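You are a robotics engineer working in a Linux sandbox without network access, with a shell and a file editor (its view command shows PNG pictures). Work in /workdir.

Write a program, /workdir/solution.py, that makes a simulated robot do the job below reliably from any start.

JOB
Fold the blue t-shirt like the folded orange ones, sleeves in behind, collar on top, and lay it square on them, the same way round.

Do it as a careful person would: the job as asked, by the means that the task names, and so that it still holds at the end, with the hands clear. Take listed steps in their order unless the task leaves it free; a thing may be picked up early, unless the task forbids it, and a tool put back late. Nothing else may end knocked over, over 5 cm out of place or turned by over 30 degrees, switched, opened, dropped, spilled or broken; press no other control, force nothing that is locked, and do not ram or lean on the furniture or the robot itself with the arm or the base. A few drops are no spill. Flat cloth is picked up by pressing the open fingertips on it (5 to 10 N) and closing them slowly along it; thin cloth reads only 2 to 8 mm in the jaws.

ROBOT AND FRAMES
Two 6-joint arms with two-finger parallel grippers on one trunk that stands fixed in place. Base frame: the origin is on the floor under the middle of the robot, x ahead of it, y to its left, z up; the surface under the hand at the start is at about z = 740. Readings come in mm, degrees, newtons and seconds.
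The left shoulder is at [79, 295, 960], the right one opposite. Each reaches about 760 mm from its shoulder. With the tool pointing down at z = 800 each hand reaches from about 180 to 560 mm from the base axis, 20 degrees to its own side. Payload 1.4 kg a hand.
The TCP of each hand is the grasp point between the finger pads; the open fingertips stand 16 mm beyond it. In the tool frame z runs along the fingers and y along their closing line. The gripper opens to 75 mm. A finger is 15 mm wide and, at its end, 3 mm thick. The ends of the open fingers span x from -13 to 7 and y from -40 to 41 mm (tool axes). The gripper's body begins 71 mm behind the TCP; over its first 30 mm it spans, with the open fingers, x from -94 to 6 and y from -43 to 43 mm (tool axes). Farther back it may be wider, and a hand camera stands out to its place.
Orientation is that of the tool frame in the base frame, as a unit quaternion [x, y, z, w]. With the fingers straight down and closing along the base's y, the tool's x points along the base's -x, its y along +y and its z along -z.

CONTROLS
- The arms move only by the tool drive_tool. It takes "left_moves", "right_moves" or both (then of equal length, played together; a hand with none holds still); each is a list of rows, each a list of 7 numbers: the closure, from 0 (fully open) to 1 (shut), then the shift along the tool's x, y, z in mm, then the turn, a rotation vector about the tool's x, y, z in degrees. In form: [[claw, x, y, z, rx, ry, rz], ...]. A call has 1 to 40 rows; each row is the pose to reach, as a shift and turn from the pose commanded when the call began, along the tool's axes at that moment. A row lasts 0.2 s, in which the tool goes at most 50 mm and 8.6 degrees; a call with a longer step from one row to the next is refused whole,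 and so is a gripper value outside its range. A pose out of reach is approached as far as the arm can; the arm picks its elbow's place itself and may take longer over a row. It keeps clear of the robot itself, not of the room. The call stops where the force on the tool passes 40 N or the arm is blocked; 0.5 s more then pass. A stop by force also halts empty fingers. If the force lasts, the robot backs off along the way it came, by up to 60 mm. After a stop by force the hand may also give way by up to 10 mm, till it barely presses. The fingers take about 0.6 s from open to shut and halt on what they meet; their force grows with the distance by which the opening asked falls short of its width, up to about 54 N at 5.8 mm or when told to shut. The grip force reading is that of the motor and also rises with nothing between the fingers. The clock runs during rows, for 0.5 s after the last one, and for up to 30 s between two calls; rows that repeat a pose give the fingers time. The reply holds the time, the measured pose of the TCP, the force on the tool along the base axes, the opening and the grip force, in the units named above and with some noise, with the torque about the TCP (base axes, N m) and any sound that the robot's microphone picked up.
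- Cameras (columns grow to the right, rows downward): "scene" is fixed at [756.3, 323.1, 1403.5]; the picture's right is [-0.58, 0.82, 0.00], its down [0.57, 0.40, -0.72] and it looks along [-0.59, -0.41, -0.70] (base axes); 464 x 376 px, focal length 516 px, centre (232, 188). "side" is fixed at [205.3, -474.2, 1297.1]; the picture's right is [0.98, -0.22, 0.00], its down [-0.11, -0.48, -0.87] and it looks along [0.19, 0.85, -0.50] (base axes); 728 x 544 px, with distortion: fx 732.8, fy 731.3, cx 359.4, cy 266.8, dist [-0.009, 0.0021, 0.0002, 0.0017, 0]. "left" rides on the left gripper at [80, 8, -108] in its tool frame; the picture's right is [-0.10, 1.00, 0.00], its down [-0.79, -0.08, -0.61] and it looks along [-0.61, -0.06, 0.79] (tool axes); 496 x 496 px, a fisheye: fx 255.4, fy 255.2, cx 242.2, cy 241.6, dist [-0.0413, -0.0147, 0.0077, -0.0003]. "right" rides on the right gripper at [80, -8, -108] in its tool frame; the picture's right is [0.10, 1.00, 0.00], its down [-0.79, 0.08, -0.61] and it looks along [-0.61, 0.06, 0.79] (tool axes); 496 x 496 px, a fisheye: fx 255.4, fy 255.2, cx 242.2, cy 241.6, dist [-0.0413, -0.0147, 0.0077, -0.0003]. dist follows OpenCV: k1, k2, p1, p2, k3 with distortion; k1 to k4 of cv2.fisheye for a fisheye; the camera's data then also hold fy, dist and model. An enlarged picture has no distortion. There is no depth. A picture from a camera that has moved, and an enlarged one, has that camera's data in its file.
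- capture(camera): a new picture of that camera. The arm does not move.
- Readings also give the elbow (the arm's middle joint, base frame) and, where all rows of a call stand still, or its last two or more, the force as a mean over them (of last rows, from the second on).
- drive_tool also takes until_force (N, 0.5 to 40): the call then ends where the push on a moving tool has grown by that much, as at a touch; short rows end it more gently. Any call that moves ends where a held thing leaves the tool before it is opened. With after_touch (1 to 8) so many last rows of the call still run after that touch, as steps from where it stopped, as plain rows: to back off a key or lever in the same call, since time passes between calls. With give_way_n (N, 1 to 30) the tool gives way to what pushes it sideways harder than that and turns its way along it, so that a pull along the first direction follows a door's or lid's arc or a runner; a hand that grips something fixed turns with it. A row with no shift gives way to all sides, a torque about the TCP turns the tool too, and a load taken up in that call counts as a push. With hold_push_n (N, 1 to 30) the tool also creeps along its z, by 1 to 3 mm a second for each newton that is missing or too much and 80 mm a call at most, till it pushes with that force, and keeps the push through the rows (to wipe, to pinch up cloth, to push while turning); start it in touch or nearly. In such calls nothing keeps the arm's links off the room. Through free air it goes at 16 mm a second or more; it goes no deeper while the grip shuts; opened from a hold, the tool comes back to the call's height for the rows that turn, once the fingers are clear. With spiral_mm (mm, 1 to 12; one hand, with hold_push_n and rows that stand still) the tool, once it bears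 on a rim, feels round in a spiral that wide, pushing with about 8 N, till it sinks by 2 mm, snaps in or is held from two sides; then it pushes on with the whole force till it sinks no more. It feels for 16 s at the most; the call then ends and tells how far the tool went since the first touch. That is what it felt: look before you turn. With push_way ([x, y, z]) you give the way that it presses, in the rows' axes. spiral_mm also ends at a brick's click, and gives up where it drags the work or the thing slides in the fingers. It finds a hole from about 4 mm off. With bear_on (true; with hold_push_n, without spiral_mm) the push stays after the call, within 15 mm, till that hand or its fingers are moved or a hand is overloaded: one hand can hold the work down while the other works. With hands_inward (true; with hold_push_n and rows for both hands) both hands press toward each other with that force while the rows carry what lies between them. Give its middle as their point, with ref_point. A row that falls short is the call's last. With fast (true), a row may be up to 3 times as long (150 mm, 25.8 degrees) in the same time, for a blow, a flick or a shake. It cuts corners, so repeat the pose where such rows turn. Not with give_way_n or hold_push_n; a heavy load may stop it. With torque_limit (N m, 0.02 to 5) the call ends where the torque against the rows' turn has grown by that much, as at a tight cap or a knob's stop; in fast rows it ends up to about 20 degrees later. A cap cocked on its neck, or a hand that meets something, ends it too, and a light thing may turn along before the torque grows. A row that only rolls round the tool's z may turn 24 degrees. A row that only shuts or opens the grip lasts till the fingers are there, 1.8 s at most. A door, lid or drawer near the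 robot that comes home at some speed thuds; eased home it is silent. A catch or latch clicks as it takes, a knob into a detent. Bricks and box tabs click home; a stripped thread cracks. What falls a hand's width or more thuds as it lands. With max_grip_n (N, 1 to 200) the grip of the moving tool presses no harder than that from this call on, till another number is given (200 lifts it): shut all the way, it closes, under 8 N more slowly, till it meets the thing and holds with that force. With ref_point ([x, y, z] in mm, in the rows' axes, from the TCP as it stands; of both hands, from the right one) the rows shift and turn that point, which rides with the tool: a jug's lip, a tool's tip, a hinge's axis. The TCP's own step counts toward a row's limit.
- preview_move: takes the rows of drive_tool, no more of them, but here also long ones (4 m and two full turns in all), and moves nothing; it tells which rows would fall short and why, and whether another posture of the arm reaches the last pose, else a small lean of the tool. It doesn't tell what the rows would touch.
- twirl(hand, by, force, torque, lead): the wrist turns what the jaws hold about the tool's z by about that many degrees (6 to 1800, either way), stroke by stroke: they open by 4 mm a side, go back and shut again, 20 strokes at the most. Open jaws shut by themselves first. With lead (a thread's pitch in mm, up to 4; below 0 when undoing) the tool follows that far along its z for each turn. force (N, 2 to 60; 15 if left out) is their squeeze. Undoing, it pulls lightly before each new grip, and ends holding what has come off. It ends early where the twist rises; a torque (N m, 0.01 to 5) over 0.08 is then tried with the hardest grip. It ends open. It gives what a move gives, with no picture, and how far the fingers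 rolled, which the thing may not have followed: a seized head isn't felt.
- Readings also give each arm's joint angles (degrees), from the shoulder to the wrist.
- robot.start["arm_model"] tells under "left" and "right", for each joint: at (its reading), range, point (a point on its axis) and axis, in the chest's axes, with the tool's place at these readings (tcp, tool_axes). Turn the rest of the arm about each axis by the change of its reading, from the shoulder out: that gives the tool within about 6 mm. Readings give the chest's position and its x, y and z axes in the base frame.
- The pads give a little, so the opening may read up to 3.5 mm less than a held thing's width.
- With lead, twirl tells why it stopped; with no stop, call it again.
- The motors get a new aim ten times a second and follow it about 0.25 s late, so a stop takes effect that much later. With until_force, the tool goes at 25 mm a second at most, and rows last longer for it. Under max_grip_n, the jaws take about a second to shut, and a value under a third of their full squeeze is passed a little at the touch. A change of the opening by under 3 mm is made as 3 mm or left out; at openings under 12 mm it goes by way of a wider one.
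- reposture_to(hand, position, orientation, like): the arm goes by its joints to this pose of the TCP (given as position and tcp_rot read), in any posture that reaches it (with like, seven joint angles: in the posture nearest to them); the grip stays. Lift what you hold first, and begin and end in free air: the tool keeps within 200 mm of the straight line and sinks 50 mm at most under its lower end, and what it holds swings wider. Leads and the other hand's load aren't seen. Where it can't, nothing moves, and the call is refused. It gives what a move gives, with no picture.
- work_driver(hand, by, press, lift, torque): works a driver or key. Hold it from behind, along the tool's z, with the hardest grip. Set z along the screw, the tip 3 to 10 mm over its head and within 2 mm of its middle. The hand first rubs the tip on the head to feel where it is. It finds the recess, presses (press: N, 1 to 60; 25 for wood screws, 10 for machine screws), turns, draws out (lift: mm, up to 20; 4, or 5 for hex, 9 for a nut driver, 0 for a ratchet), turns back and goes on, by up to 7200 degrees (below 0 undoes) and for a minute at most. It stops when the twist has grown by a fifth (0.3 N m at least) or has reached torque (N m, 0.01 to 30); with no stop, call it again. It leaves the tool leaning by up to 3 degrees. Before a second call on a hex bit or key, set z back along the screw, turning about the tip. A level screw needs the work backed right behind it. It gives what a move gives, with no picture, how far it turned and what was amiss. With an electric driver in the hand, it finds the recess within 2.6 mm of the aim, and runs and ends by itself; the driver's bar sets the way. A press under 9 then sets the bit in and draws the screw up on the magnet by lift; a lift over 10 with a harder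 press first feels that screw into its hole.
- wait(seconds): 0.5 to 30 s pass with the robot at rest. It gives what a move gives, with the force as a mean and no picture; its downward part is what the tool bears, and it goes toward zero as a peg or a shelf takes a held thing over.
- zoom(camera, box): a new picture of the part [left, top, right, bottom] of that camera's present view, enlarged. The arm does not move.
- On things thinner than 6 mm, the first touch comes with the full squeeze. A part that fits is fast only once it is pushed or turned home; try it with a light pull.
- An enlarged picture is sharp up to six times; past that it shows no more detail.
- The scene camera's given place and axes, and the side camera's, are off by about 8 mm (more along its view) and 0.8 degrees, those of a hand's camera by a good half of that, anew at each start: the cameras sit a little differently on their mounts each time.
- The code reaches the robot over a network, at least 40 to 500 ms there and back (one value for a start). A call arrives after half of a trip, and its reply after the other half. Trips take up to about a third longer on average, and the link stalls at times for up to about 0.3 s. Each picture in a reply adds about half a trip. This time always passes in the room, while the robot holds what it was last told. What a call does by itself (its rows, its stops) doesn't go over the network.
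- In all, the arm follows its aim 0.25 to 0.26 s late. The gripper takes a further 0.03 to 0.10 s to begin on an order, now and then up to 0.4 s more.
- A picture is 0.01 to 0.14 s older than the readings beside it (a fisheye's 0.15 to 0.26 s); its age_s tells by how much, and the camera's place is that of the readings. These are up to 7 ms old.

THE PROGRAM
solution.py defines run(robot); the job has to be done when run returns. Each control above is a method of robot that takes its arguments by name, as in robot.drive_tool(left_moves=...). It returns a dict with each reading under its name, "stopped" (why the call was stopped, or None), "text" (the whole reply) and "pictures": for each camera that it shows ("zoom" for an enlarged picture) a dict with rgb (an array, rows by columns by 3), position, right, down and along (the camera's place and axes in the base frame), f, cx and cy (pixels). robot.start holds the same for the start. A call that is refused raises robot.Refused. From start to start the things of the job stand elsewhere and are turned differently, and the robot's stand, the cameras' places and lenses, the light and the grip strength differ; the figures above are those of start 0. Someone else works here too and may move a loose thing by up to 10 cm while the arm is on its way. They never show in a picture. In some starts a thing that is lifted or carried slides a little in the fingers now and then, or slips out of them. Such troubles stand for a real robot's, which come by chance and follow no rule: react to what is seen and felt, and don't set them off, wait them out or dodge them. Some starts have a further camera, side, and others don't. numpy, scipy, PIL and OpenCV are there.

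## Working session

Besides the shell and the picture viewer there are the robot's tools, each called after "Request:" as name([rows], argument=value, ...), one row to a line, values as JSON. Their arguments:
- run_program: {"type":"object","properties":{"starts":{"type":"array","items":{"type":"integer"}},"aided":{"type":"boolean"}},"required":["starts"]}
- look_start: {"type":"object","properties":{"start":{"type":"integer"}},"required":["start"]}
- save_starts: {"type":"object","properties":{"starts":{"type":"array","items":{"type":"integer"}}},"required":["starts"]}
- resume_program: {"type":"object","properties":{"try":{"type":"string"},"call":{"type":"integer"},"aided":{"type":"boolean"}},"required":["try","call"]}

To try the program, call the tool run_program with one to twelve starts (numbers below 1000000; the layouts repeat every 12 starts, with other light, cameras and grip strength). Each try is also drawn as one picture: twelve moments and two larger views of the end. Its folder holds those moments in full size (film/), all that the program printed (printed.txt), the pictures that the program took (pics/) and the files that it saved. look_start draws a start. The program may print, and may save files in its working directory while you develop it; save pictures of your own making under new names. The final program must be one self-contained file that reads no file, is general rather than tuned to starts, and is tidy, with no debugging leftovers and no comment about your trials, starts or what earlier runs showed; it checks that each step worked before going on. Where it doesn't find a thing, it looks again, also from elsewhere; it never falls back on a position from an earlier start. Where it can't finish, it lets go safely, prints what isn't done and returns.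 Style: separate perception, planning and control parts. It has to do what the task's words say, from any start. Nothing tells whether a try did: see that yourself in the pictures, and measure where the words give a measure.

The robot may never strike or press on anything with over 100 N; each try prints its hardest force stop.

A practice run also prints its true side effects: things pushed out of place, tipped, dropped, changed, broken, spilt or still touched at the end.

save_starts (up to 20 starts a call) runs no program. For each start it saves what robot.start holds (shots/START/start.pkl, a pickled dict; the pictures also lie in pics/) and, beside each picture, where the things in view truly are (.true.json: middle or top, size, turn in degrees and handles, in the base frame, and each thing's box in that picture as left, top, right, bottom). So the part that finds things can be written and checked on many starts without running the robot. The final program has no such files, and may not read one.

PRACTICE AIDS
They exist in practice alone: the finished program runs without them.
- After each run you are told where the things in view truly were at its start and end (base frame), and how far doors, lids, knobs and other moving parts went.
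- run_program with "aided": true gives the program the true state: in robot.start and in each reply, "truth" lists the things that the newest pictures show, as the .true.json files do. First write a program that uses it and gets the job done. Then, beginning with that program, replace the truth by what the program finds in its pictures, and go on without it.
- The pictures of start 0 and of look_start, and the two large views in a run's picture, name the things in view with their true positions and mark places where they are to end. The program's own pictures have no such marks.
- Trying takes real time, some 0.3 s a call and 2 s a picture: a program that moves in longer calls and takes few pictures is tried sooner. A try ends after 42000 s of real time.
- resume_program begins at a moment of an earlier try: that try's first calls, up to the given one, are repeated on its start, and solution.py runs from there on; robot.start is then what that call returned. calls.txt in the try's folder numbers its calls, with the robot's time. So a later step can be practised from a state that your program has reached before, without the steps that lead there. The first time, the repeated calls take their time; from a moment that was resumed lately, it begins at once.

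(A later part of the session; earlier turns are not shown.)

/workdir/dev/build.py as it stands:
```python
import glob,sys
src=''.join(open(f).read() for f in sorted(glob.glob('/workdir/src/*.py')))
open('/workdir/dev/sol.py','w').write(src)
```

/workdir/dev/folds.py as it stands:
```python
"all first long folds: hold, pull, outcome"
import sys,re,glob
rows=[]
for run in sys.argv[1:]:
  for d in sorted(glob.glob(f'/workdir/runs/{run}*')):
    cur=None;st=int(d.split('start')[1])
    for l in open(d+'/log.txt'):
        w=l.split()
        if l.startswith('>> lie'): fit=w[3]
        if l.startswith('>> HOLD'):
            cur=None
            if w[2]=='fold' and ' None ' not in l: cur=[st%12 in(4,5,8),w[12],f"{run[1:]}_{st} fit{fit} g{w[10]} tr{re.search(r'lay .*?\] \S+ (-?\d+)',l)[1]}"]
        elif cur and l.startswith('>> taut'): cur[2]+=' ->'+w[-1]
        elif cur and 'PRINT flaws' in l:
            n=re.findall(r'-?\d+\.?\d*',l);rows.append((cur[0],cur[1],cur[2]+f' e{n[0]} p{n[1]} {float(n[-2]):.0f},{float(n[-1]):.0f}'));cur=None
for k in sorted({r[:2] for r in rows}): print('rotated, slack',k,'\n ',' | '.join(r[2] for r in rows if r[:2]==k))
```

```bash
cd /workdir; cat src/f_steps.py
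```

```text
# ======================================================================================
# Planning: where to take hold of the shirt, and where to lay it
# ======================================================================================

# Distances of the two long folds from the shirt's middle. They are made narrow, as they spread while the shirt hangs.
HEM_FOLD, TOP_FOLD = 101.0, 95.0
FOLD_CREEP = np.array([6.0, 1.0])  # as a rule, a fold that is laid down comes to lie so far inside its pinches
SEAM, SLEEVE = 153.0, 200.0  # distances of other lines by which the shirt hangs straight
WING_HANG = 240.0  # how far it then hangs below its middle
HEM_HANG = 455.0  # how far it hangs from the corners of its hem
INSET = 20.0  # of a pinch from the cloth's edge
SIDE_INSET = 34.0  # of the pinches across the strip: they have to take the sides that are folded in
ACROSS_GAP = 120.0  # what that leaves between the hands
STACKING_COST = 1.5  # at most, for the pile to count as within reach of both hands
RETURN_COST = 4.0  # at most, for its way home to count as open
CROWDING_COST = 3.0  # at most, for it to count as out of the way
TOWING_COST = 10.0  # of a strip that has to be drawn to where both hands reach its middle
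BRINK_COST = 5.0  # of letting go of a corner beyond the table's edge
TURNABOUT_COST = 3.0  # of a shirt that has to be hung by its hem to get its collar to the other side


@dataclass
class Hold:
    """Two spots by which to hang the shirt, one for each hand."""
    kind: str
    cost: float = 0.0
    spots: np.ndarray = None
    closings: tuple = None
    upright: float = 0.0  # how surely the first spot is on the hem and the second above it; negative the other way round
    hang: float = 440.0
    body: np.ndarray = None  # in a lengthwise hold, the way from the held line to the shirt's middle
    collar: str = None  # the hand at that end, if laying the shirt down makes the first long fold

    @property
    def lengthwise(self):
        return self.kind in ("seam", "fold")

    @property
    def width(self):
        return NARROW if self.lengthwise else WIDE

    @property
    def stroke(self):
        return 0.0 if self.kind == "hem" else STROKE

    @property
    def leeway(self):
        """By how much the lay's travel may fall short, and one end of the shirt press deeper on the shelf than the other."""
        return {"fold": (20.0, np.inf), "hem": (25.0, 18.0)}.get(self.kind, (55.0, 40.0))

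    @property
    def yaw_limit(self):
        """How far the hands may turn from the way their arms point, so as to follow the shirt."""
        return 105 if self.lengthwise else np.interp(norm(self.spots[0] - self.spots[1]), [150, 250], [25, 50])

    def trail(self, face_up):
        """Whether the shirt is to trail ahead of the hands (1) or toward the robot (-1), from where they have more room."""
        if self.lengthwise:
            return np.sign(self.body @ heading(Span.between(*self.spots).angle)) * (1 if face_up else -1)
        return -1 if self.kind == "hem" else 1

    @property
    def upper_hand(self):
        return "right" if self.upright > 0 else "left"

    def swapped(self):
        return replace(self, spots=self.spots[::-1], closings=self.closings[::-1], upright=-self.upright)


def along_line(kind, cost, ends, out, body):
    """The hold at the ends of a line from the hem to the top edge, which lies `out` from the shirt's middle."""
    way = unit(ends[1] - ends[0])
    return Hold(kind, cost, ends + np.outer([INSET, -INSET], way), (bearing(way) + 90,) * 2, 1.0, WING_HANG + out, body)


def lengthwise_holds(lie, creep):
    """Along a fold line or a side seam: hung from these, the rest of the shirt falls straight. A shirt that has to
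    be turned over is held near its seam, since what is outside the hands falls over its front."""
    fold = (HEM_FOLD + creep[0], TOP_FOLD + creep[1])
    lines = [(side, hem, top) for side in (1, -1) for hem in (fold[0], SEAM, max(lie.hem_corner(side) - INSET, 60))
             for top in (fold[1], SEAM, SLEEVE)]
    for side, hem, top in lines:
        ends, misses = lie.line(side * hem, side * top)
        on_fold = (hem, top) == fold
        if norm(ends[1] - ends[0]) > 280:
            cost = 1.5 * (not on_fold if lie.survey.face_up else top < SEAM) + 0.7 * (top == SLEEVE) + abs(top - hem) / 120
            cost += (np.maximum(misses - 8, 0) / [12 if on_fold else 45, 18]).sum()
            cost += 4.5 * (1 - lie.wing(side)) + max(650 - lie.trust, 0) / 150
            yield along_line("fold" if on_fold else "seam", cost, ends, (hem + 3 * top) / 4, -side * lie.spread.across)


def flank_holds(survey, laid):
    """A shirt that was laid down by its hem lies narrow, with its side seams running on from where it was held. Its
    shoulders may be too near to be pinched at their very edge."""
    doubt = np.interp(survey.area, [105e3, 125e3], [1.5, 0.0])
    for (end, other), inward, short in itertools.product((laid.ends, laid.ends[::-1]), (0.0, 25.0), (0.0, 20.0, 45.0, 70.0)):
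        way = unit(400 * laid.trail + inward * unit(other - end))
        ends = end + (survey.shape.stretch(end, way) - [0, short])[:, None] * way
        if norm(ends[1] - ends[0]) > 280:
            cost = 1.5 + doubt + inward / 50 + short / 50 + max(370 - norm(ends[1] - ends[0]), 0) / 40
            yield along_line("seam", cost, ends, SEAM, unit(other - end))


def corner_hold(kind, cost, corners, upright=0.0):
    return Hold(kind, cost, np.array([corner.tip + 26 * corner.inward for corner in corners]),
                tuple(bearing(corner.inward) + 90 for corner in corners), upright)


def hem_holds(survey, laid):
    """By both corners of the hem: from there all of the shirt falls open. A corner that was held may only look like one."""
    for corners in itertools.permutations(survey.corners(), 2):
        doubt = hem_doubt(survey, *corners)
        if laid:
            doubt += (1.5 if laid.kind == "outline" else 0.5) * sum(laid.depth(corner.tip) < 90 for corner in corners)
        if doubt < 8:
            yield replace(corner_hold("hem", 2.6 + doubt / 3 + max(doubt - 4, 0) / 3, corners), hang=HEM_HANG)


def corner_worths(corners, laid):
    """How likely each corner of the outline is one of the shirt's own: it is sharp and thin, or it hung lowest."""
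    worths = np.clip((np.array([corner.sharpness for corner in corners]) - 50) / 90, 0, 1)
    if laid:
        tips = np.array([corner.tip for corner in corners])
        for end, thickness in zip(laid.ends, laid.thicknesses):
            worths += (norm(tips - end) < 80) * np.interp(thickness, [4.0, 6.0], [0.2, -0.3])
        worths = np.maximum(worths, 1.3 * (laid.depth(tips) / max(laid.depth(tips).max(), 120)) ** 4)
    return worths


def corner_roles(lie, laid, tips):
    """How surely each tip is a corner of the hem, how surely a sleeve, and on which side of the shirt it is. Hung by
    its diagonal between hands wide apart, the shirt has one sleeve lowest, and far from the other."""
    depths = laid.depth(tips) if laid and laid.kind == "outline" and laid.gap > 415 else 0 * tips[:, 0]
    if depths.max() > 150 and lie.spread.score < 560:
        sides = (tips - np.mean(laid.ends, 0)) @ left_of(laid.trail)
        sleeves = (depths == depths.max()) | (laid.times_held(tips) > 0) & (sides * sides[depths.argmax()] < 0)
        return 0 * depths, 1.0 * sleeves, sides
    own = lie.spread.own(tips)
    hems, sleeves = (lie.known * np.clip(1.4 - norm(np.c_[abs(own[:, 0]), own[:, 1]] - point) / reach, 0, 1)
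                     for point, reach in ((HEM_CORNER, 80), (SLEEVE_TIP, 130)))
    return hems, sleeves, own[:, 0]


def outline_holds(lie, laid):
    """By two corners of the outline with little cloth beyond their line; best are a corner of the hem and the tip of
    the sleeve above it, or both sleeves."""
    corners, cloth = lie.survey.corners(), lie.survey.grid.points[lie.survey.mask][::9]
    tips, worths = np.array([corner.tip for corner in corners]), corner_worths(corners, laid)
    hems, sleeves, sides = corner_roles(lie, laid, tips)
    by_sleeves = np.interp(lie.survey.area, [112e3, 124e3], [-0.5, 0.8])
    for i, j in itertools.combinations(np.argsort(sleeves - hems), 2):
        apart, one_side = norm(tips[i] - tips[j]), sides[i] * sides[j] > 0
        beyond = 0.5 - abs(np.mean((cloth - tips[i]) @ left_of(tips[j] - tips[i]) > 0) - 0.5)
        cost = (np.interp(apart, [130, 230, 330, 400, 600], [9.5, 8.0, 7.0, 7.0, 7.4]) - worths[i] - worths[j]
                + (-1.2 if one_side else 1.2) * hems[i] * sleeves[j]
                + np.interp(sleeves[i] * sleeves[j], [0, 1], [3 * beyond, by_sleeves]))
        if apart > 130:
            yield corner_hold("outline", cost, (corners[i], corners[j]), one_side * hems[i] * sleeves[j])


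def possible_holds(lie, laid, creep):
    """All holds. Those along the edge that was held last cost more, as it has not been shaken out, and so do those
    at a spot that has been held time after time."""
    holds = [*outline_holds(lie, laid), *hem_holds(lie.survey, laid)]
    if laid and lie.survey.area > 105e3 and laid.kind == "hem":
        holds += flank_holds(lie.survey, laid)
    elif lie.known:
        holds += lengthwise_holds(lie, creep)
    if not laid:
        return holds
    return [replace(hold, cost=hold.cost + 1.8 * (laid.depth(hold.spots).max() < 90)
                    + 0.3 * np.square(np.maximum(laid.times_held(hold.spots) - 1, 0)).sum()) for hold in holds]


def second_fold(lie, tolerance):
    """How far out the first long fold has come to lie, and the spots and the way to the body for the second one.
    Nothing of that where the shirt does not lie well, and no second fold if the first is too far off."""
    if not (lie.known and lie.survey.face_up):
        return np.zeros(2), None
    side, heights = max((1, -1), key=lie.wing), np.linspace(40, 400, 10)
    edge = np.array([lie.survey.shape.stretch(lie.spread.on_table((0, v)), -side * lie.spread.across)[1] for v in heights])
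    weights = np.where(lie.survey.borne(lie.spread.on_table(np.c_[-side * edge, heights])), 1.0, 0.1)
    line = np.polyfit(heights, edge, 1, w=weights)
    off = np.polyval(line, [0, top_edge(TOP_FOLD)]) - [HEM_FOLD, TOP_FOLD]
    ends, misses = lie.line(*side * ([HEM_FOLD, TOP_FOLD] - off))
    flaws = [max(weights * abs(edge - np.polyval(line, heights))) / 14, lie.panel_flaw(-side * 75, side * 115) / 18,
             misses.max() / 22, (1 - lie.wing(side)) / 0.35, (PRINT_AREA - lie.survey.print_area) / 1800]
    print('flaws', np.round(flaws, 2), *np.round(off))  # DEV
    if max(flaws) > tolerance:
        return np.zeros(2), None
    spots = ends + np.outer([INSET, -INSET], unit(ends[1] - ends[0]))
    return off, (spots, -side * lie.spread.across) if max(abs(off) / [26, 17]) < tolerance else None


def cross_section(survey, box, along):
    """The span from edge to edge of the garment, `along` from its box's middle."""
    right, left = np.median([survey.shape.stretch(box.point(along + step, 0), left_of(box.along)) for step in (0, 15, 30)], 0)
    return Span(box.point(along, (right + left) / 2), box.angle, left - right)


def across_pinch(space, span, scoop=False):
    """The cost and the poses of pinching there, the hands facing each other and a little ahead. To scoop up a fold,
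    they slide onto it."""
    spots, sides = [span.place(hand) for hand in HANDS], np.array([1.0, -1.0])
    if space.calibration.table.outside(spots).max() > -20:
        return np.inf, None
    if scoop:
        return space.together(spots, span.angle + 15 * sides, 10, span.angle - 75 * sides, GRIP * heading(span.angle), (20, 20))
    return space.together(spots, span.angle + 5 * sides, 15, tilts=(20, 20))


def across_pinches(space, span, scoop=False):
    """The poses that pinch there, and then those that pinch a little off, with more room between the arms."""
    for ahead, wider in ((0, 0), (0, 8), (7, 15), (0 if scoop else -10, 15), (14, 15), (14, 25)):
        _, poses = across_pinch(space, span.moved(ahead, wider), scoop)
        if poses:
            yield poses


@functools.lru_cache(None)
def across_cost(calibration, x, y, up):
    return across_pinch(Space(calibration), Span(np.array([x, y]), up, ACROSS_GAP - 8))[0]


def halving_toes(held):
    """Hung by its middle, the strip flares toward the collar. A skew pinch narrows one half and widens the other."""
    return np.interp(held.skews, [-10, 0, 20], [32, 24, 18])


def stacking_toes(held, chest):
    """Hung by its fold, the shirt flares beyond the width that it had at its chest; here a skew pinch narrows both halves."""
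    return np.clip(np.interp(chest, [190, 240], [27, 43]) - held.skews, 0, 30)


def overreach(spans, ahead):
    """The cost of holding cloth aloft so far ahead of the spans: a stretched arm cannot turn its fingers inward."""
    return sum(np.maximum(norm(spans.place(hand, ahead) - shoulder(hand)[:2]) - 660, 0) / 55 for hand in HANDS) ** 2


def brushing(spans, twist):
    """The cost of the shirt hanging against the shelf at these spans; if it does so at one end only, that end folds under."""
    cloth = replace(spans, gap=max(spans.gap + 40, 400))
    left, right, middle = (np.maximum(10 - SHELF.outside(place), 0) for place in (*map(cloth.place, HANDS), spans.middle))
    return (middle / 60) ** 2 + ((left - right) / twist) ** 2


def swept(spans, trail, hang):
    """The part of the table that the cloth and the fingers pass over in a lay."""
    return Rectangle(spans.moved(trail * (hang / 2 - 35)).middle, spans.angle, hang + 70, max(spans.gap, 0.85 * hang) + 50)


def trailed(way, pull, distance, box):
    """Which way a garment's edge leads once it has been drawn so far in the direction `pull`."""
    arm = box.length / 2 - GRIP / 2
    pivot = arm + (box.length ** 2 + box.width ** 2) / (13 * arm)
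    return pull + 2 * np.degrees(np.arctan(np.tan(np.radians(wrap(way - pull)) / 2) * np.exp(-distance / pivot)))


@dataclass
class Lay:
    """Where the hands end when they lay the cloth, and how far ahead of that they begin."""
    span: Span
    travel: float
    cost: float


@dataclass
class Tow:
    """One hand's pinch on an edge, and the stops through which it draws it."""
    hand: str
    pose: np.ndarray
    stops: list


class Planner:
    """Chooses poses and places so that each step is in reach and leaves the next one in reach."""

    def __init__(self, space, pile_home=None, balked=()):
        self.space, self.table, self.pile_home = space, space.calibration.table, pile_home
        self.one_push, self.two_pushes, self.one_drag = (
            PileMover(space.calibration, [replace(pusher, cost=pusher.cost + balked.count(pusher)) for pusher in pushers], depth)
            for pushers, depth in ((PUSHERS, 1), (PUSHERS, 2), (DRAGGERS, 1)))
        self.reach = functools.partial(holding_reach, space.calibration)

    def home(self):
        """A good place to lay the shirt, however it is held."""
< truncated lines 290-363 >
...i].min(), lambda k: self._pinch_cost(sequels[k][0].pick(i), sequels[k][1]) / 3, 3)[1], 4.0)

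        index, cost = cheapest(costs, closeness, 1500 if hold.collar else 100)
        return Lay(spans.pick(index), travels[index], cost)

    def _pinch_cost(self, span, play):
        """The cost of both hands pinching at this span, with some room for the cloth lying a little elsewhere."""
        return np.mean([min(self.space.together([span.place(hand, off) for hand in HANDS], [span.angle] * 2, play)[0], 12)
                        for off in (-18, 18)])

    def spreading(self, lie, holds, start):
        """The best of these holds that is in reach, the poses that pinch it, and its lay."""
        holds = [either for hold in holds for either in (hold, hold.swapped())]
        costs = [hold.cost + self.handicap(hold) for hold in holds]
        plan = functools.lru_cache(None)(lambda i: self._hanging(holds[i], lie.survey.face_up, start))
        index, cost = cheapest(costs, lambda i: plan(i)[0] / 5, 400) if holds else (0, np.inf)
        return plan(index)[1] if cost < np.inf else None

    def _hanging(self, hold, face_up, start):
        """The effort of taking this hold and of laying the shirt down from it, and the plan for that."""
        span, play = Span.between(*hold.spots), {"fold": 20, "seam": 40}.get(hold.kind, 60)
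        if abs(wrap(span.angle)) > 125 or not self.space.together(hold.spots, hold.closings, play)[1]:
            return np.inf, None
        hold = replace(hold, collar=hold.upper_hand if hold.kind == "fold" and face_up else None)
        lay = self.lay(hold, max(span.gap + 15, 290 if hold.kind == "hem" else 400), hold.trail(face_up))
        turn = wrap(lay.span.angle - span.angle)
        wishes = [outward(hand, lay.span.place(hand, min(lay.travel / 2, 0))) for hand in HANDS]
        if hold.lengthwise:
            wishes = [wish + wrap(lay.span.angle + 90 - wish, 180) for wish in wishes]
        effort, poses = self.space.together(hold.spots, hold.closings, play, np.array(wishes) - turn)
        if not poses:
            return np.inf, None
        if hold.collar:
            effort += 3 * np.clip(lay.cost - min(self.fold_costs[self.collar_hand]) - 1, 0, 4)
        yaws = [limited_yaw(hand, lay.span.place(hand), poses[hand][YAW] + turn, 130) - lay.span.angle for hand in HANDS]
        for wrung, low_limit in enumerate((105, 40) if hold.kind == "seam" else (105,)):
            lay.span = replace(lay.span, yaws=yaws, limit=hold.yaw_limit, low_limit=low_limit)
            route = Route(self.space, start)
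            add_pinch(route, poses, hold.width)
            add_hanging(route, lay, hold.hang + 70)
            add_spreading(route, lay, hold)
            if route.possible():
                return effort + abs(turn) / 90 + 2 * wrung, (hold, poses, lay)
        return np.inf, None

    def widened(self, lay, hold, gap, start):
        """The lay anew for a shirt that has been pulled out to `gap`; a slacker one if the arms have no room for that."""
        for slack, (share, low_limit) in itertools.product((0, 20, 50), ((1, 105), (1, 40), (0.5, 40))):
            found = self.lay(hold, gap - slack, np.sign(lay.travel))
            found.span = replace(found.span, yaws=lay.span.yaws, limit=share * hold.yaw_limit, low_limit=low_limit)
            route = Route(self.space, start)
            add_spreading(route, found, hold)
            if route.possible():
                break
        return found

    def fetching(self, survey):
        """The hand that best reaches a corner of the outline, and its pose there."""
        options = [(cost - corner.sharpness / 60, hand, pose) for corner in survey.corners() for hand in HANDS
                   for stance in [self.space.stance(hand, corner.tip + 32 * corner.inward, bearing(corner.inward) + 90, 60)]
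                   for cost, pose in zip(stance.costs[:1], stance.poses)]
        if not options:
            raise Unreachable("the shirt is out of reach")
        return min(options, key=lambda option: option[0])[1:]

    def tucking(self, spots, body):
        """The poses that pinch the second long fold, and which way of their span the body lies."""
        ways = [self.space.together(spots[order] + GRIP * body, [bearing(body)] * 2, 20, slide=GRIP * body)
                for order in ([0, 1], [1, 0]) if abs(wrap(Span.between(*spots[order]).angle)) < 110]
        _, poses = min(ways, key=lambda way: way[0])
        if not poses:
            raise Unreachable("the second long fold is out of reach")
        return poses, np.sign(body @ heading(Span.held_by(poses).angle))

    def halving_cost(self, middle, up):
        """The cost of pinching across a strip at `middle`, with some room for it lying a little elsewhere."""
        def cost(place):
            return across_cost(self.space.calibration, *15 * np.round(place / 15), 5 * round(wrap(up) / 5))

        if cost(middle) == np.inf:
            return np.inf
        return np.mean([min(cost(middle + 15 * heading(up + turn)), 10) for turn in (0, 90, 180, 270)])

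    def halving(self, span, width, start):
        """The poses that pinch across the strip at this span, and its lay; nothing if that is out of reach."""
        for poses in across_pinches(self.space, span):
            lay = self.packet_lay(Span.held_by(poses), width)
            route = Route(self.space, start)
            add_pinch(route, poses, WIDE)
            add_halving(route, lay)
            if route.possible():
                return poses, lay
        return None

    def packet_lay(self, held, width):
        """Where to lay the shirt that hangs by its middle, so that both hands can take it to the pile from there."""
        spans = self._spans(held.gap + TAUT, np.arange(-100.0, 101, 5), 20)
        spans = replace(spans, yaws=held.yaws, tilts=held.tilts, toes=halving_toes(held))
        yaws = dict(zip(HANDS, held.yaws))
        costs, travels = self._lay_costs(Hold("middle", hang=HALF_HANG), spans, 1, lambda hand, place: [
            natural_yaw(hand, place, spans.angle + yaws[hand], spans.limit)])
        for hand in HANDS:
            off = wrap(spans.angle + yaws[hand] - outward(hand, spans.place(hand)))
            costs += (np.maximum(abs(off) - spans.limit, 0) / 25) ** 2 + 14 * overhang(self.table, spans.place(hand, -NARROW), 28)
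        costs += overreach(spans, travels)
        packets = Rectangle(spans.moved(HALF_HANG - FOLDED_LENGTH / 2).middle, spans.angle, FOLDED_LENGTH, width)
        costs += 5 * overhang(self.table, packets.corners(), 0).sum(0)
        near = np.nonzero(costs < costs.min() + 8)[0]
        folds = spans.pick(near)
        crowded = Space(self.space.calibration, replace(self.berth, length=self.berth.length + 40, width=self.berth.width + 40))
        costs = (costs[near] + np.minimum(self._inward_cost(folds, 0, 10, -GRIP - 15), 8)
                 + (wrap(folds.angle - self.berth.angle) / 60) ** 2 + crowding(packets.pick(near), self.berth, 50))

        def tightness(index):
            span = folds.pick(index)
            poses = np.array(list(span.poses(self.space, 15).values()))
            pickups = [across_pinch(crowded, span.moved(*off), scoop=True)[0] for off in ((-12, -TAUT), (-32, 15))]
            return max(8 - self.space.margins(poses).min(), 0) ** 2 / 16 + np.minimum(pickups, 12).mean()

        index, cost = cheapest(costs, tightness, 400)
        return Lay(folds.pick(index), travels[near[index]], cost)

    def _hitch_cost(self, hand, hitch, way):
        return np.maximum(*(self.reach(hand, 0).cost(hitch + out * heading(way), way + 90, way - 90) for out in (0, GRIP)))

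    def _inward_cost(self, spans, height, *aheads):
        """The cost of both hands standing at the spans, and ahead of them, with their fingers sloping toward each other."""
        return sum(np.max([self.reach(hand, height).cost(spans.place(hand, ahead), spans.angle - 90 * SIDE[hand],
                                                   spans.angle - 70 * SIDE[hand]) for ahead in aheads], 0) for hand in HANDS)

    def stacking_cost(self, piles):
        """The cost of laying the folded shirt on a pile that stands there."""
        spans = Span(piles.point(FOLDED_LENGTH / 2 - HALF_HANG, 0), piles.angle, ACROSS_GAP + TAUT)
        return np.sqrt(overreach(spans, HALF_HANG)) + np.minimum(
            self._inward_cost(spans, PILE_HEIGHT + 15, 0, -NARROW)
            + self._inward_cost(spans, PILE_HEIGHT + HALF_HANG + 25, HALF_HANG + 5), 5)

    def _return_cost(self, pile, movers):
        """Nothing if one of these movers brings the pile home with ease, even from a little farther off."""
        pile, cost = replace(pile, centre=pile.centre + 12 * unit(pile.centre - self.pile_home.centre)), np.inf
        for mover in movers:
            cost = cost if cost < 8 else min(cost, mover.homing(pile, self.pile_home)[0])
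        return 0.6 * max(cost - 4, 0)

    def _shoves(self, goal_cost, garment, way_back):
        """The pushes that leave the bare pile well placed, and where one of the movers `way_back` can bring it home from."""
        plans = [mover.plan(self.space.pile, goal_cost, garment, lambda end: self._return_cost(end, way_back))
                 for mover in (self.two_pushes, self.one_drag)]
        return min(plans, key=lambda plan: plan[0])[1]

    def clearing(self, garment):
        """The pushes that take the pile from where the shirt is best spread, if it is much in the way."""
        free = Planner(Space(self.space.calibration)).home
        if self.home.cost < free.cost + CROWDING_COST:
            return []
        return self._shoves(lambda piles: 4 * np.sqrt(crowding(piles, swept(free.span, 1, free.travel + 90), 10)), garment,
                            (self.one_drag, self.one_push))

    def berthing(self, garment):
        """The pushes to where both hands reach over the pile, even if it ends a little off."""
        def cost(piles):
            return 2 * sum(self.stacking_cost(replace(piles, centre=piles.point(8, 8 * side), angle=piles.angle + 5 * side))
                           for side in (1, -1))

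        pile, way_back = self.space.pile, (self.one_push, self.two_pushes)
        if self.stacking_cost(pile) < STACKING_COST and self._return_cost(pile, way_back) < RETURN_COST:
            return []
        return self._shoves(cost, garment, way_back)

    def squaring(self, slip, garment):
        """A push against the side on which the pile's upper shirt stands out by `slip`, in the pile's axes, if one is
        in reach. That shirt slides back before the lower one is touched."""
        pile = self.space.pile
        slip = np.where(abs(slip) == abs(slip).max(), slip, 0)

        def cost(piles):
            return 9 * norm(piles.centre - pile.point(*-1.3 * slip)) / norm(slip) + (wrap(piles.angle - pile.angle) / 2) ** 2

        return self.one_push.plan(pile, cost, garment)[1]

    def homing(self, garment):
        """The pushes that bring the pile home. With no garment beside it, the shirt lies on it, and it is not dragged."""
        movers = (self.two_pushes, self.one_drag) if garment else (self.two_pushes,)
        return min((mover.homing(self.space.pile, self.pile_home, garment) for mover in movers), key=lambda plan: plan[0])[1]

    def berth(self):
        """Where the pile will stand once both hands reach over it; the far end of their reach is left for the shirt."""
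        pile, spans = self.space.pile, self._spans(0.0, np.arange(-60.0, 61, 15), 20)
        packets = Rectangle(spans.middle, spans.angle, pile.length + 40, pile.width + 40)
        costs = (self.stacking_cost(packets) + 2 * overhang(self.table, packets.corners(), -15).sum(0) + crowding(packets, pile)
                 - norm(packets.centre - pile.centre) / 300)
        shoves = self.berthing(packets.pick(costs.argmin()))
        return shoves[-1].goal if shoves else self.space.pile

    def stacking(self, fold):
        """The poses that pinch the folded shirt at this fold."""
        poses = next(across_pinches(self.space, fold, scoop=True), None)
        if not poses:
            raise Unreachable("the folded shirt is out of reach")
        return poses

    def pile_lay(self, packet, held):
        """The lay that brings the shirt, pinched at this span, square onto the pile; and how far it hangs."""
        pile, along = self.space.pile, packet.local(held.middle)[0]
        span = replace(held, middle=pile.point(along + 5, 0), angle=pile.angle, floor=PILE_HEIGHT)
        hang = packet.length / 2 - along
        return Lay(span.moved(wider=TAUT), hang + 5, 0.0), hang

    def haul(self, garment, edges, next_cost):
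        """The straight tow along the table, by one of these edges, that leaves the garment best for the next step."""
        options = []
        for turn in edges:
            box = leading_with(garment, turn)
            arm = box.length / 2 - GRIP
            hitch = box.point(arm, 0)
            off, distance = (a.ravel() for a in np.meshgrid(np.arange(-90.0, 91, 7.5), np.arange(30.0, 451, 30)))
            costs = distance / 300 + (off / 60) ** 2
            for share in (0.5, 1.0):
                end = hitch + share * distance[:, None] * heading(box.angle + off)
                way = trailed(box.angle, box.angle + off, share * distance, box)
                moved = Rectangle(end - arm * heading(way), way, box.length, box.width)
                costs += crowding(moved, self.space.pile) / 2 + 2 * overhang(self.table, moved.corners(), 0).sum(0)
            costs += np.maximum(35 - self.space.pile.outside(end + 70 * heading(way)), 0) / 6
            for hand in HANDS:
                reach = (self._hitch_cost(hand, hitch[None], box.angle)
                         + self.reach(hand, 12).cost(end + 55 * heading(way), *(way + np.array([[60], [90], [120], [-60], [-90], [-120]]))))
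                index, cost = cheapest(costs + reach, lambda i: next_cost(leading_with(moved.pick(i), -turn)))
                options.append((cost, hand, hitch, box.angle, off[index], distance[index], box))
        cost, hand, hitch, way, off, distance, box = min(options, key=lambda option: option[0])
        if cost == np.inf:
            raise Unreachable("the shirt cannot be drawn to where both hands reach it")
        return self._tow(hand, [(hitch + run * heading(way + off), 16.0, trailed(way, way + off, run, box))
                                for run in (distance + GRIP / 2) * np.array([0, 0.1, 0.4, 0.7, 1])])

    def _tow(self, hand, stops):
        (hitch, _, way), (end, _, last_way) = stops[0], stops[-1]
        wish = outward(hand, (hitch + end) / 2) - wrap(last_way - way) / 2
        stance = self.space.stance(hand, hitch, way, 20, wish + wrap(way + 90 - wish, 180), -GRIP * heading(way))
        if not len(stance.costs):
            raise Unreachable("the edge of the shirt is out of reach")
        return Tow(hand, stance.poses[0], stops)
```

```bash
cd /workdir; cat src/f_pile.py; cat dev/syn3.py
```

```text
# ======================================================================================
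# Planning: pushing the pile to where both hands reach over it, and back
# ======================================================================================

FINGER_FACE = 7.0  # from the fingertips' middle to their flat side
FRICTION_RADII = np.array([75.0, 115.0])  # between which the pile's friction on the table acts
BLIND_STROKE, STEERED_STROKE = 120.0, 280.0  # how far a hand may move the pile before the next look
SHELF = Rectangle((SHELF_LOW + SHELF_HIGH)[:2] / 2, 0.0, *(SHELF_HIGH - SHELF_LOW)[:2])


def cheapest(costs, extra, limit=200):
    """The index at which the costs, with an `extra` cost that is dear to reckon, are least, and that total."""
    best = (int(np.argmin(costs)), np.inf)
    for index in np.argsort(costs)[:limit]:
        if costs[index] >= best[1]:
            break
        best = min(best, (index, costs[index] + extra(index)), key=lambda found: found[1])
    return best


def overhang(table, points, margin=10.0):
    return (np.maximum(table.outside(points) + margin, 0) / 50) ** 2


def crowding(boxes, other, margin=25.0):
    corners = other.corners().reshape(4, *[1] * np.ndim(boxes.angle), 2)
    gap = np.minimum(other.outside(boxes.corners()).min(0), boxes.outside(corners).min(0))
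    return (np.maximum(margin - np.minimum(gap, other.outside(boxes.centre)), 0) / 16) ** 2


def misplacement(boxes, home):
    """One where the boxes are as far from home as they may be left."""
    return np.hypot(norm(boxes.centre - home.centre) / 28, wrap(boxes.angle - home.angle) / 17)


def leading_with(box, turn):
    """The box as it is moved: its length runs toward the edge that lies `turn` (quarter turns, in degrees) from its top."""
    sides = (box.width, box.length) if turn % 180 else (box.length, box.width)
    return Rectangle(box.centre, box.angle + turn, *sides)


def shoved(box, drift, bend, run):
    """Where a box gets to on an arc that sets off `drift` beside its length and curves by `bend` radians a mm."""
    turn = np.degrees(bend * run)
    chord = run * np.sinc(turn / 360)
    return replace(box, centre=box.centre + chord[..., None] * heading(box.angle + drift + turn / 2), angle=box.angle + turn)


@dataclass(frozen=True)
class Pusher:
    """A way to push the pile by its side: with both fingers, which steer, or with a leaning tip, which reaches farther."""
    hand: str
    width: float
    tilt: float
    lean: float
    cost: float = field(compare=False)

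    lag, run_up = SHOVE_LAG, RUN_UP

    @property
    def steers(self):
        return not self.lean

    @property
    def stroke(self):
        return STEERED_STROKE if self.steers else BLIND_STROKE

    def seat(self, box):
        """How far ahead of the moving box's middle the fingertips are."""
        return -box.length / 2 - FINGER_FACE

    def poses(self, places, ways):
        yaws = natural_yaw(self.hand, places, ways + 180)
        off = outward(self.hand, places) - yaws
        if self.lean:
            yaws = yaws + np.sign(off) * np.clip(abs(off) - 105, 0, 35)
        return np.stack(np.broadcast_arrays(*np.moveaxis(at_height(places, 0.0), -1, 0), yaws, self.tilt,
                                            self.lean * np.sign(off)), -1)


@dataclass(frozen=True)
class Dragger:
    """A way to drag the bare pile by pressing on its top. It reaches farthest, but does not steer. Fingers that
    slope by 45 degrees no longer touch with their pads, and slide."""
    hand: str
    tilt: float
    ahead: float
    cost: float = field(compare=False)

    width, lag, run_up, steers = OPENING, DRAG_LAG, 0.0, False

    @property
    def stroke(self):
        """Not so far that sliding fingers would drop off the pile."""
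        return min(BLIND_STROKE, 90.0 - self.ahead)

    def seat(self, box):
        return self.ahead

    def poses(self, places, ways):
        return sloping(self.hand, at_height(places, PILE_HEIGHT), outward(self.hand, places) + 0 * ways, self.tilt, 0)


PUSHERS = [Pusher(hand, *kind) for hand in HANDS for kind in
           ((OPENING, -14, 0, 0.0), (OPENING, -8, 0, 0.4), (0, -12, 10, 1.0), (0, -12, 22, 1.5), (0, -12, 33, 3.0))]
DRAGGERS = [Dragger(hand, tilt, ahead, cost + abs(ahead + 10) / 100) for hand in HANDS
            for tilt, cost in ((15, 4.5), (30, 4.6), (37, 4.8), (41, 5.8)) for ahead in (-50, -10, 20, 50)]


@functools.lru_cache(None)
def pushing_reach(calibration, pusher):
    return Reach(Space(calibration), pusher.hand, lambda places, ways: [pusher.poses(places, ways)])


@dataclass
class Shove:
    """A push that moves the pile toward its edge at `turn`, acting `offset` left of its middle."""
    pile: Rectangle
    turn: float
    pusher: Pusher
    offset: float
    drift: float
    bend: float
    run: float

    def _after(self, run):
        return shoved(leading_with(self.pile, self.turn), self.drift, self.bend, run)

    @property
    def stroke(self):
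        return self.run / np.ceil(self.run / self.pusher.stroke)

    @property
    def goal(self):
        return leading_with(self._after(self.run), -self.turn)

    @property
    def end(self):
        return leading_with(self._after(self.stroke), -self.turn)

    @property
    def poses(self):
        boxes = self._after(np.linspace(0, self.stroke + self.pusher.lag, int(self.stroke / 40) + 2))
        return self.pusher.poses(boxes.point(self.pusher.seat(boxes), self.offset), boxes.angle)


class PileMover:
    """Finds a short series of pushes that leaves the pile well placed."""

    DRIFT, BEND, RUN = np.meshgrid(np.arange(-18.0, 19, 6), np.linspace(-1 / 180, 1 / 180, 15), np.arange(0.0, 620, 15))

    def __init__(self, calibration, pushers, depth):
        self.calibration, self.pushers, self.depth = calibration, pushers, depth

    def _efforts(self, pile, turn, garment):
        """Where each arc takes the pile and what it costs, and a function that gives the shove along one of them."""
        boxes = shoved(leading_with(pile, turn), self.DRIFT, self.BEND, self.RUN)
        first, acts = boxes.pick(np.s_[:, :, :1]), -np.multiply.outer(FRICTION_RADII ** 2, self.BEND[..., :1])
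        ways, costs = [], []
        for pusher in self.pushers:
            reach, seat = pushing_reach(self.calibration, pusher), pusher.seat(boxes)
            for shift in (-22, 0, 22) if pusher.steers else (0,):
                offset = acts.mean(0) + shift + seat * np.sin(np.radians(self.DRIFT[..., :1]))
                landing = first.point(seat - pusher.run_up, offset[..., None])
                room = reach.cost(landing, first.angle) + (100 * (garment.outside(landing) < 45) if garment else 0)
                room += 100 * (abs(offset) > boxes.width / 2 - 25 - pusher.width / 2) + 100 * (self.calibration.table.outside(landing) > -8)
                if room.min() < 1.5:
                    room = np.maximum.accumulate(np.maximum(reach.cost(boxes.point(seat, offset[..., None]), boxes.angle), room), -1)
                steering = (((acts - acts.mean(0) - shift) / 30) ** 4).max(0) if pusher.steers else 0.3 * self.RUN / BLIND_STROKE
                ways.append((pusher, offset))
                costs.append(np.where(room < 1.5, room + pusher.cost + steering, np.inf) + self.RUN / 300)
        costs = np.array(costs)
        trouble = (20 * overhang(self.calibration.table, boxes.corners(), 0).sum(0) + crowding(boxes, SHELF, 12)
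                   + (crowding(boxes, garment) if garment else 0))
        efforts = (costs.min(0) + np.maximum.accumulate(trouble, -1) - trouble[..., :1] + np.where(self.RUN, 0.7, np.inf)
                   + (self.DRIFT / 20) ** 2 + (self.DRIFT * self.RUN / 4000) ** 2 + (self.BEND * 200) ** 2)

        def shove(index):
            arc = np.unravel_index(index, self.RUN.shape)
            pusher, offset = ways[costs[(slice(None), *arc)].argmin()]
            return Shove(pile, turn, pusher, offset[arc[:2]][0], self.DRIFT[arc], self.BEND[arc], self.RUN[arc])

        ends = leading_with(boxes, -turn)
        return replace(ends, centre=ends.centre.reshape(-1, 2), angle=ends.angle.ravel()), efforts.ravel(), shove

    def plan(self, pile, goal_cost, garment=None, extra=lambda end: 0.0):
        """The least cost of pushes and of where they leave the pile, with an `extra` cost of that place; and the pushes."""
        series = [(goal_cost(pile).item(), 0.0, pile, [])]
        front = series[:]
        for _ in range(self.depth):
            front = sorted((longer for old in front for longer in self._extended(*old[1:], goal_cost, garment, 200 // len(front))),
                           key=lambda found: found[0])
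            series, front = series + front, front[:1] + front[1::len(front) // 24 + 1]
        index, cost = cheapest(np.array([found[0] for found in series]), lambda i: extra(series[i][2]), 100)
        return cost, series[index][3]

    def _extended(self, spent, pile, shoves, goal_cost, garment, count):
        """The best ways to go on with one more push on each side, no two of which end alike."""
        for turn in (90, -90, 0, 180):
            ends, efforts, shove = self._efforts(pile, turn, garment)
            arcs = np.nonzero(efforts < 12)[0]
            totals = spent + efforts[arcs] + goal_cost(ends.pick(arcs))
            order = np.argsort(totals)
            cells = np.round(np.c_[ends.centre[arcs] / 25, ends.angle[arcs] / 8])[order]
            for k in order[np.sort(np.unique(cells, axis=0, return_index=True)[1])[:count]]:
                yield totals[k], spent + efforts[arcs[k]], ends.pick(arcs[k]), shoves + [shove(arcs[k])]

    def homing(self, pile, home, garment=None):
        """It aims a little short of home, as the pile is easier pushed away than fetched."""
        home = replace(home, centre=home.centre - 6 * unit(home.centre))
        return self.plan(pile, lambda piles: 2.5 * misplacement(piles, home) ** 2, garment)
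"end game dry run from run 042+ states, with noisy pushes: syn3.py start[:call[:seed]].."
import syn,rot
from syn2 import *
class Out(list):
    def append(s,x): print(round(time.time()-s.t0),x,flush=True)
class Syn3(Syn2):
    def look_at_pile(s,p):
        s.take_pictures(s.overlook(p));s.slip=np.zeros(2);s.note_pile(replace(s.space.pile,length=243,width=217))
    def shove(s,t):
        P=s.planner;Job.shove(s,t);e=t.end;s.space.pile=e=replace(e,centre=e.centre+s.rng.normal(0,8,2),angle=e.angle+s.rng.normal(0,4))
        p=t.pusher;s.out.append(f'   {type(p).__name__[0]}{p.hand[0]} t{p.tilt} l{getattr(p,"lean",0)} side{t.turn} -> {f0(e.centre)} {e.angle:.0f} goal {f0(t.goal.centre)} {t.goal.angle:.0f} stackcost {P.stacking_cost(e).item():.1f}')
for a in sys.argv[1:] if __name__=='__main__' else ():
    n,call,seed=(list(map(int,a.split(':')))+[0,0])[:3];syn.setup=lambda _:rot.setup(n,call);sol.print=lambda *a:0
    J=Syn3(n,n+seed);J.out=Out();J.out.t0=time.time();J.pushed=call>0;J.out.append(f'== {a} home {rect(J.pile_home)} berth {rect(J.planner.berth)}')
    trial.said=lambda *a:a[0]=='lay start' and 0
    try: J.end()
    except Exception: J.out.append(traceback.format_exc(limit=-1))
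```

```bash
cd /workdir/dev; sed -n 288,365p ../src/f_steps.py
```

```text
    def home(self):
        """A good place to lay the shirt, however it is held."""
        return self.lay(Hold("outline"), 400.0, 1)

    def fold_costs(self):
        """With the collar at either hand, the costs of making the first long fold trailing ahead and toward the robot."""
        return {hand: [self.lay(Hold("fold", hang=WING_HANG + TOP_FOLD, collar=hand), 425.0, trail).cost for trail in (1, -1)]
                for hand in HANDS}

    def collar_hand(self):
        """The side on which the collar has to lie for the folds; as a rule that toward the robot's middle."""
        return min(HANDS, key=lambda hand: np.mean(self.fold_costs[hand]) + SIDE[hand] * self.home.span.middle[1] / 300)

    def handicap(self, hold):
        """The cost of a hold that leaves the collar on the other side."""
        return (hold.upper_hand != self.collar_hand) * abs(hold.upright) * TURNABOUT_COST * (3 if hold.kind == "fold" else 1)

    @staticmethod
    def _spans(gap, turns, step):
        angle, x, y = (a.ravel() for a in np.meshgrid(turns, np.arange(80.0, 720, step), np.arange(-640.0, 641, step)))
        return Span(np.c_[x, y], angle, gap)

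    def _lay_costs(self, hold, spans, trail, yaws):
        """For each span, the cost and the travel of laying there; `yaws` gives a hand's choice of yaws at a place."""
        def cost(height, ahead):
            return sum(self.reach(hand, height).cost(place, *yaws(hand, place))
                       for hand in HANDS for place in [spans.place(hand, trail * ahead)])

        hang, (shortfall, twist) = hold.hang, hold.leeway
        travels = hang + np.array([25.0, 0, -25, -55, -90, -130])
        starts = np.array([cost(50 * round(hang / 50 + 0.4), travel) + ((hang + 25 - travel) / shortfall) ** 2
                           + brushing(spans.moved(trail * travel), twist) for travel in travels])
        cloth = Rectangle(spans.moved(trail * 0.37 * hang).middle, spans.angle, 0.84 * hang, spans.gap + 30)
        costs = cost(12, 0) + cost(12, -20 - hold.stroke) + starts.min(0) + overhang(self.table, cloth.corners()).sum(0)
        if self.space.pile:
            costs += crowding(swept(spans, trail, hang), self.space.pile)
        return costs, trail * travels[starts.argmin(0)]

    def _pinch_costs(self, spans, *closings):
        return sum(self.reach(hand, 0).cost(place, *(closing + turn for closing in closings for turn in (90, -90)))
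                   + 4 * overhang(self.table, place, 25) for hand in HANDS for place in [spans.place(hand)])

    def _sequels(self, hold, spans, trail):
        """Where the hands may pinch next after a lay at these spans, with the play that they have there and a cost."""
        if hold.kind == "hem":
            across = spans.angle + 90 * SIDE[self.collar_hand]
            return [(Span(spans.place(hand, 5 - gap / 2), across, gap), 30, (410 - gap) / 35) for hand in HANDS for gap in (410, 385, 360)]
        if hold.kind == "seam" and self.handicap(hold):
            hem = spans.moved(wider=10).place(OTHER[hold.upper_hand], 140 * trail)
            return [(Span(hem, spans.angle + turn, 290), 60, 0.0) for turn in (90, -90)]
        if hold.lengthwise:
            beyond = hold.hang - SLEEVE_TIP[0] + TOP_FOLD - (15 if hold.collar else 0)
            return [(spans.moved(trail * beyond, 425 - spans.gap), 0, 0.0)]
        return [(spans.moved(trail * 300, 320 - spans.gap), 60, 0.0)]

    def lay(self, hold, gap, trail):
        """Where to lay the held shirt so that the hold which is likely to follow is in reach."""
        spans = self._spans(gap, np.arange(-60.0, 61, 5), 20)
        costs, travels = self._lay_costs(hold, spans, trail, lambda hand, place: (
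            (spans.angle + 90, spans.angle - 90) if hold.lengthwise else [outward(hand, place)]))
        sequels = self._sequels(hold, spans, trail)
        reaches = np.array([extra + self._pinch_costs(after, *(after.angle + np.c_[-play:play + 1:30])) for after, play, extra in sequels])
        costs += (0.3 if hold.kind == "outline" else 1.0) * reaches.min(0)
        if not hold.collar:
            costs += sum(np.interp(self.table.outside(spans.place(hand)), [-35, 10], [0, BRINK_COST]) for hand in HANDS)

        def closeness(i):
            """What it costs besides that the arms come close to each other in the next pinch."""
            if hold.collar:
                middle = spans.pick(i).moved(trail * (HEM_FOLD - GRIP)).middle
                return min(self.halving_cost(middle, spans.angle[i] + 90 * SIDE[hold.collar]), TOWING_COST)
            if len(sequels) == 1:
                return 0.0
            return min(cheapest(reaches[:, i] - reaches[:, i].min(), lambda k: self._pinch_cost(sequels[k][0].pick(i), sequels[k][1]) / 3, 3)[1], 4.0)

        index, cost = cheapest(costs, closeness, 1500 if hold.collar else 100)
```

```bash
cd /workdir/dev; python3 build.py; (timeout 500 python3 syn3.py 149 149:248 161:234 > /tmp/s1.txt 2>&1 &) ; timeout 500 python3 syn3.py 152 160 > /tmp/s2.txt 2>&1; sleep 20; cut -c1-200 /tmp/s1.txt /tmp/s2.txt
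```

```text
24 == 149 home c[592, 70] a30.6 L241 W220 berth c[518, 19] a26.5 L241 W220
38   fold [280, 280] 15 T310 c29.2
38    pinch [[391, 532, -76, 0], [479, 112, 94, 45]] skews [2, 8]
41    TOW
41 Traceback (most recent call last):
  File "/workdir/dev/syn2.py", line 6, in tow
    def tow(s,t): s.out.append('   TOW');raise Failure('tow')
                                         ^^^^^^^^^^^^^^^^^^^^
sol.Failure: tow

28 == 149:248 home c[592, 70] a30.6 L241 W220 berth c[556, 1] a22.1 L241 W215
47   fold [340, 200] 10 T335 c3.8
47 Traceback (most recent call last):
  File "/workdir/dev/sol.py", line 2069, in tucking
    raise Unreachable("the second long fold is out of reach")
sol.Unreachable: the second long fold is out of reach

118 == 161:234 home c[597, 76] a32.0 L240 W219 berth c[556, 13] a31.7 L239 W213
137   fold [340, 200] 10 T335 c5.2
137 Traceback (most recent call last):
  File "/workdir/dev/sol.py", line 2069, in tucking
    raise Unreachable("the second long fold is out of reach")
sol.Unreachable: the second long fold is out of reach

76 == 152 home c[103, -693] a-30.8 L247 W227 berth c[470, -342] a27.8 L247 W227
98   fold [340, -200] -5 T360 c2.5
98    pinch [[491, -11, -97, 30], [454, -435, 83, 0]] skews [-2, 2]
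103   packet [440, -60] 25 T234 c1.1
104    pinch [[353, -219, -14, 40], [472, -227, 1, -5]] skews [-10, -5]
173    Pr t-12 l22 side0 -> [203, -699] -4 goal [381, -503] 76 stackcost 10.8
324    Pr t-12 l22 side0 -> [291, -664] 23 goal [376, -525] 82 stackcost 9.6
379    Pr t-12 l10 side0 -> [354, -582] 42 goal [396, -470] 64 stackcost 8.0
421    Pr t-14 l0 side0 -> [441, -407] 64 goal [447, -413] 69 stackcost 5.4
```

```bash
cd /workdir/dev; cat syn2.py; cat syn.py | head -60; cat rot.py; python3 folds.py 043 | cut -c1-220 | head -60
```

```text
"dry run of the end game on synthetic outlines: syn2.py layouts"
from syn import *
class Syn2(Syn):
    def look_at_pile(s,p): s.take_pictures(s.overlook(p));s.slip=np.array([3.,20. if s.squarings==0 else 0]);s.planner=Planner(s.space,s.pile_home)
    def shove(s,t): s.out.append(f'   shove {t.pusher} {rect(t.end)}');super().shove(t)
    def tow(s,t): s.out.append('   TOW');raise Failure('tow')
    def pinch(s,poses,*a): s.out.append(f'   pinch {[f0(p[[0,1,3,4]]) for p in poses.values()]} skews {f0(Span.held_by(poses).skews)}');super().pinch(poses,*a)
    def box(s,B,pr): s.S=synth(s.calibration.table,B.corners(),B.point(pr,0))
    def end(s):
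        P=s.planner;c=P.collar_hand;l=P.lay(Hold("fold",hang=WING_HANG+TOP_FOLD,collar=c),425,1);s.out.append('  fold '+L(l))
        s.laid=Laid('fold',[l.span.place(h) for h in HANDS],[4,4],heading(l.span.angle));s.lengthwise(l.span.moved(4),1,c,98)
        assert s.tuck()==s.halve
        s.box(Rectangle(l.span.moved(73).middle+s.rng.normal(0,10,2),l.span.angle+90*SIDE[c]+s.rng.normal(0,2.5),467,186),60)
        old=P.packet_lay
        def pl(*a): s.pl=r=old(*a);s.out.append('  packet '+L(r));return r
        P.packet_lay=pl;assert s.halve()==s.stack
        s.box(Rectangle(s.pl.span.moved(HALF_HANG-19-FOLDED_LENGTH/2).middle+s.rng.normal(0,6,2),s.pl.span.angle+s.rng.normal(0,2.5),240,205),-52)
        for k in range(8):
            if s.stack()!=s.stack: break
        for k in range(8):
            s.box(replace(s.space.pile,length=240,width=210),-52)
            if not (s.restore() if k else s.inspect()): break
        s.out.append(f'  {s.undone} {s.pile_astray}')
def run2(n):
    J=Syn2(n,n);t=time.time();sol.print=lambda *a:0
    try: J.end()
    except Exception: J.out.append(traceback.format_exc(limit=-3))
    return '\n'.join(J.out)+f' {time.time()-t:.0f}s'
if __name__=='__main__':
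    from multiprocessing import Pool
    with Pool(2) as p:
        for x in p.imap(run2,map(int,sys.argv[1:])): print(x)
"dry run of the spreading chain on synthetic outlines: syn.py layouts"
from hh import *
from fake import Fake
HH=np.array([(160,0),(165,270),(200,290),(215,390),(165,440),(55,472),(18,462)]);HH=np.vstack([HH,HH[::-1]*[-1,1]])
SS=np.array([(165,0),(165,270),(255,300),(255,335)]);SS=np.vstack([SS,SS[::-1]*[-1,1]])
def synth(table,poly,pr):
    S=object.__new__(trial._Survey);S.table=table;c=table.corners();S.grid=g=Grid(np.maximum(c.min(0)-60,[-250,-1100]),np.minimum(c.max(0)+60,[1100,1100]),CELL)
    S._describe(filled(g,poly)&(table.outside(g.points)<20),norm(g.points-pr)<46 if pr is not None else g.points[...,0]>1e6);S.shadows=[np.zeros((0,2))];return S
class Syn(Job):
    def __init__(s,n,seed):
        P,d=setup(n);s.fake=F=Fake(0);F.verbose=False;F.p=dict(zip(HANDS,d['aims']));F.start.update(F.reply());super().__init__(F)
        s.calibration=s.arms.calibration=s.space.calibration=d['calibration'];s.space.pile=d['pile'];s.arms.row=d['row'];s.pile_home=P.pile_home;s.planner=Planner(s.space,s.pile_home);s.out=[f'== {n}'];s.rng=np.random.default_rng(seed)
        s.pile_seen=True;s.planner.clearing=lambda g:[];old=s.planner.spreading
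        def sp(*a):
            s.plan=r=old(*a)
            s.out.append(f'  {r[0].kind} {r[0].cost:.1f} up{r[0].upright:.0f} gap {norm(r[0].spots[0]-r[0].spots[1]):.0f} {[f0(p[[0,1,3,4]]) for p in r[1].values()]} lay {L(r[2])}' if r else '  NONE');return r
        s.planner.spreading=sp
    def look_at_shirt(s,heights=FLAT):
        s.take_pictures(s.overlook(s.whereabouts) if heights==STACKED else {})
        return s.S
    def pull_taut(s,span,height): return span.gap+5
    def set(s,sp,poly,up):
        sp=Spread(sp.origin+s.rng.normal(0,10,2),sp.angle+s.rng.normal(0,2));s.up=up;s.S=synth(s.calibration.table,sp.on_table(poly),sp.on_table(PRINT) if up else None)
    def ss(s,up):
        l=s.planner.lay(Hold('outline'),480,1);s.laid=Laid('outline',[l.span.place(h) for h in HANDS],[4,4],heading(l.span.angle));s.set(Spread(l.span.moved(50).middle,l.span.angle+180),SS,up)
    def lengthwise(s,span,trail,upper,out):
        sp=Spread(span.moved(trail*(out-GRIP)).middle,span.angle+90*SIDE[upper]);side=-np.sign(sp.across@heading(span.angle))*trail
        s.set(sp,np.c_[side*np.minimum(side*resample(SHIRT,4)[:,0],out),resample(SHIRT,4)[:,1]],True)
    def bad(s):
        b=OTHER[s.planner.collar_hand];l=s.planner.lay(Hold('seam',upright=1 if b=='right' else -1,hang=393),420,1)
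        s.laid=Laid('seam',[l.span.place(h) for h in HANDS],[4,4],heading(l.span.angle));s.lengthwise(l.span,1,b,145)
    def chain(s):
        for k in range(4):
            try: nxt=s.spread()
            except Failure as e: s.out.append(f'  FAIL {e}');s.set_down();return
            if nxt==s.tuck or not s.plan: return
            h=s.plan[0];span=Span.between(*s.laid.ends)
            if h.kind=='hem': s.set(Spread(span.moved(-215).middle,span.angle+180),HH,s.up)
            elif h.kind=='seam': s.lengthwise(span,np.sign(s.plan[2].travel),h.upper_hand,145)
            else: return
def run1(n):
    J=Syn(n,n);t=time.time()
    for f in(lambda:J.ss(n%2),J.bad): J.out.append(' -');f();J.chain()
    return '\n'.join(J.out)+f' {time.time()-t:.0f}s'
if __name__=='__main__':
    from multiprocessing import Pool
    with Pool(2) as p:
        for x in p.imap(run1,map(int,sys.argv[1:])): print(x)
"planners of the rotated layouts from run 042"
from geo import *
def setup(n,call=0):
    f=[s for s in sorted(glob.glob(f'/workdir/runs/04[2-9]_start{n}/state_*'),key=lambda s:int(s.split('state_')[1].split('_')[0])) if int(s.split('state_')[1].split('_')[0])>=call][0]
    d=pickle.load(open(f,'rb'));sp=Space(d['calibration'],replace(d['pile'],length=244,width=220));return Planner(sp,d['pile_home']),d
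def L(l): return f'{f0(l.span.middle)} {l.span.angle:.0f} T{l.travel:.0f} c{l.cost:.1f}'
def draw(m,l,c,hang=440):
    m.poly([l.span.place(x) for x in HANDS],c,3);m.poly([l.span.place(x,l.travel) for x in HANDS],c,1)
    m.poly([l.span.place(x,a*np.sign(l.travel)) for x,a in(('left',0),('left',.8*hang),('right',.8*hang),('right',0))],c,1)
rotated, slack (False, 'True') 
  43_147 fit622 g397 tr364 ->438 e0.2 p0.8 -35,16 | 43_147 fit759 g420 tr-362 ->447 e0.6 p0.7 24,-34 | 43_147 fit662 g419 tr372 ->445 e1. p0.4 4,-33 | 43_147 fit868 g416 tr380 ->447 e0.4 p0.5 -11,29 | 43_147 fit875 g421 
rotated, slack (True, 'True') 
  43_149 fit586 g396 tr339 ->422 e0.3 p0.2 -32,-10 | 43_149 fit847 g416 tr346 ->452 e0.3 p0.5 -20,0 | 43_152 fit376 g398 tr364 ->442 e0.6 p0.4 -10,-18 | 43_152 fit748 g400 tr372 ->435 e0.2 p0.5 -31,12 | 43_152 fit790 g41
```

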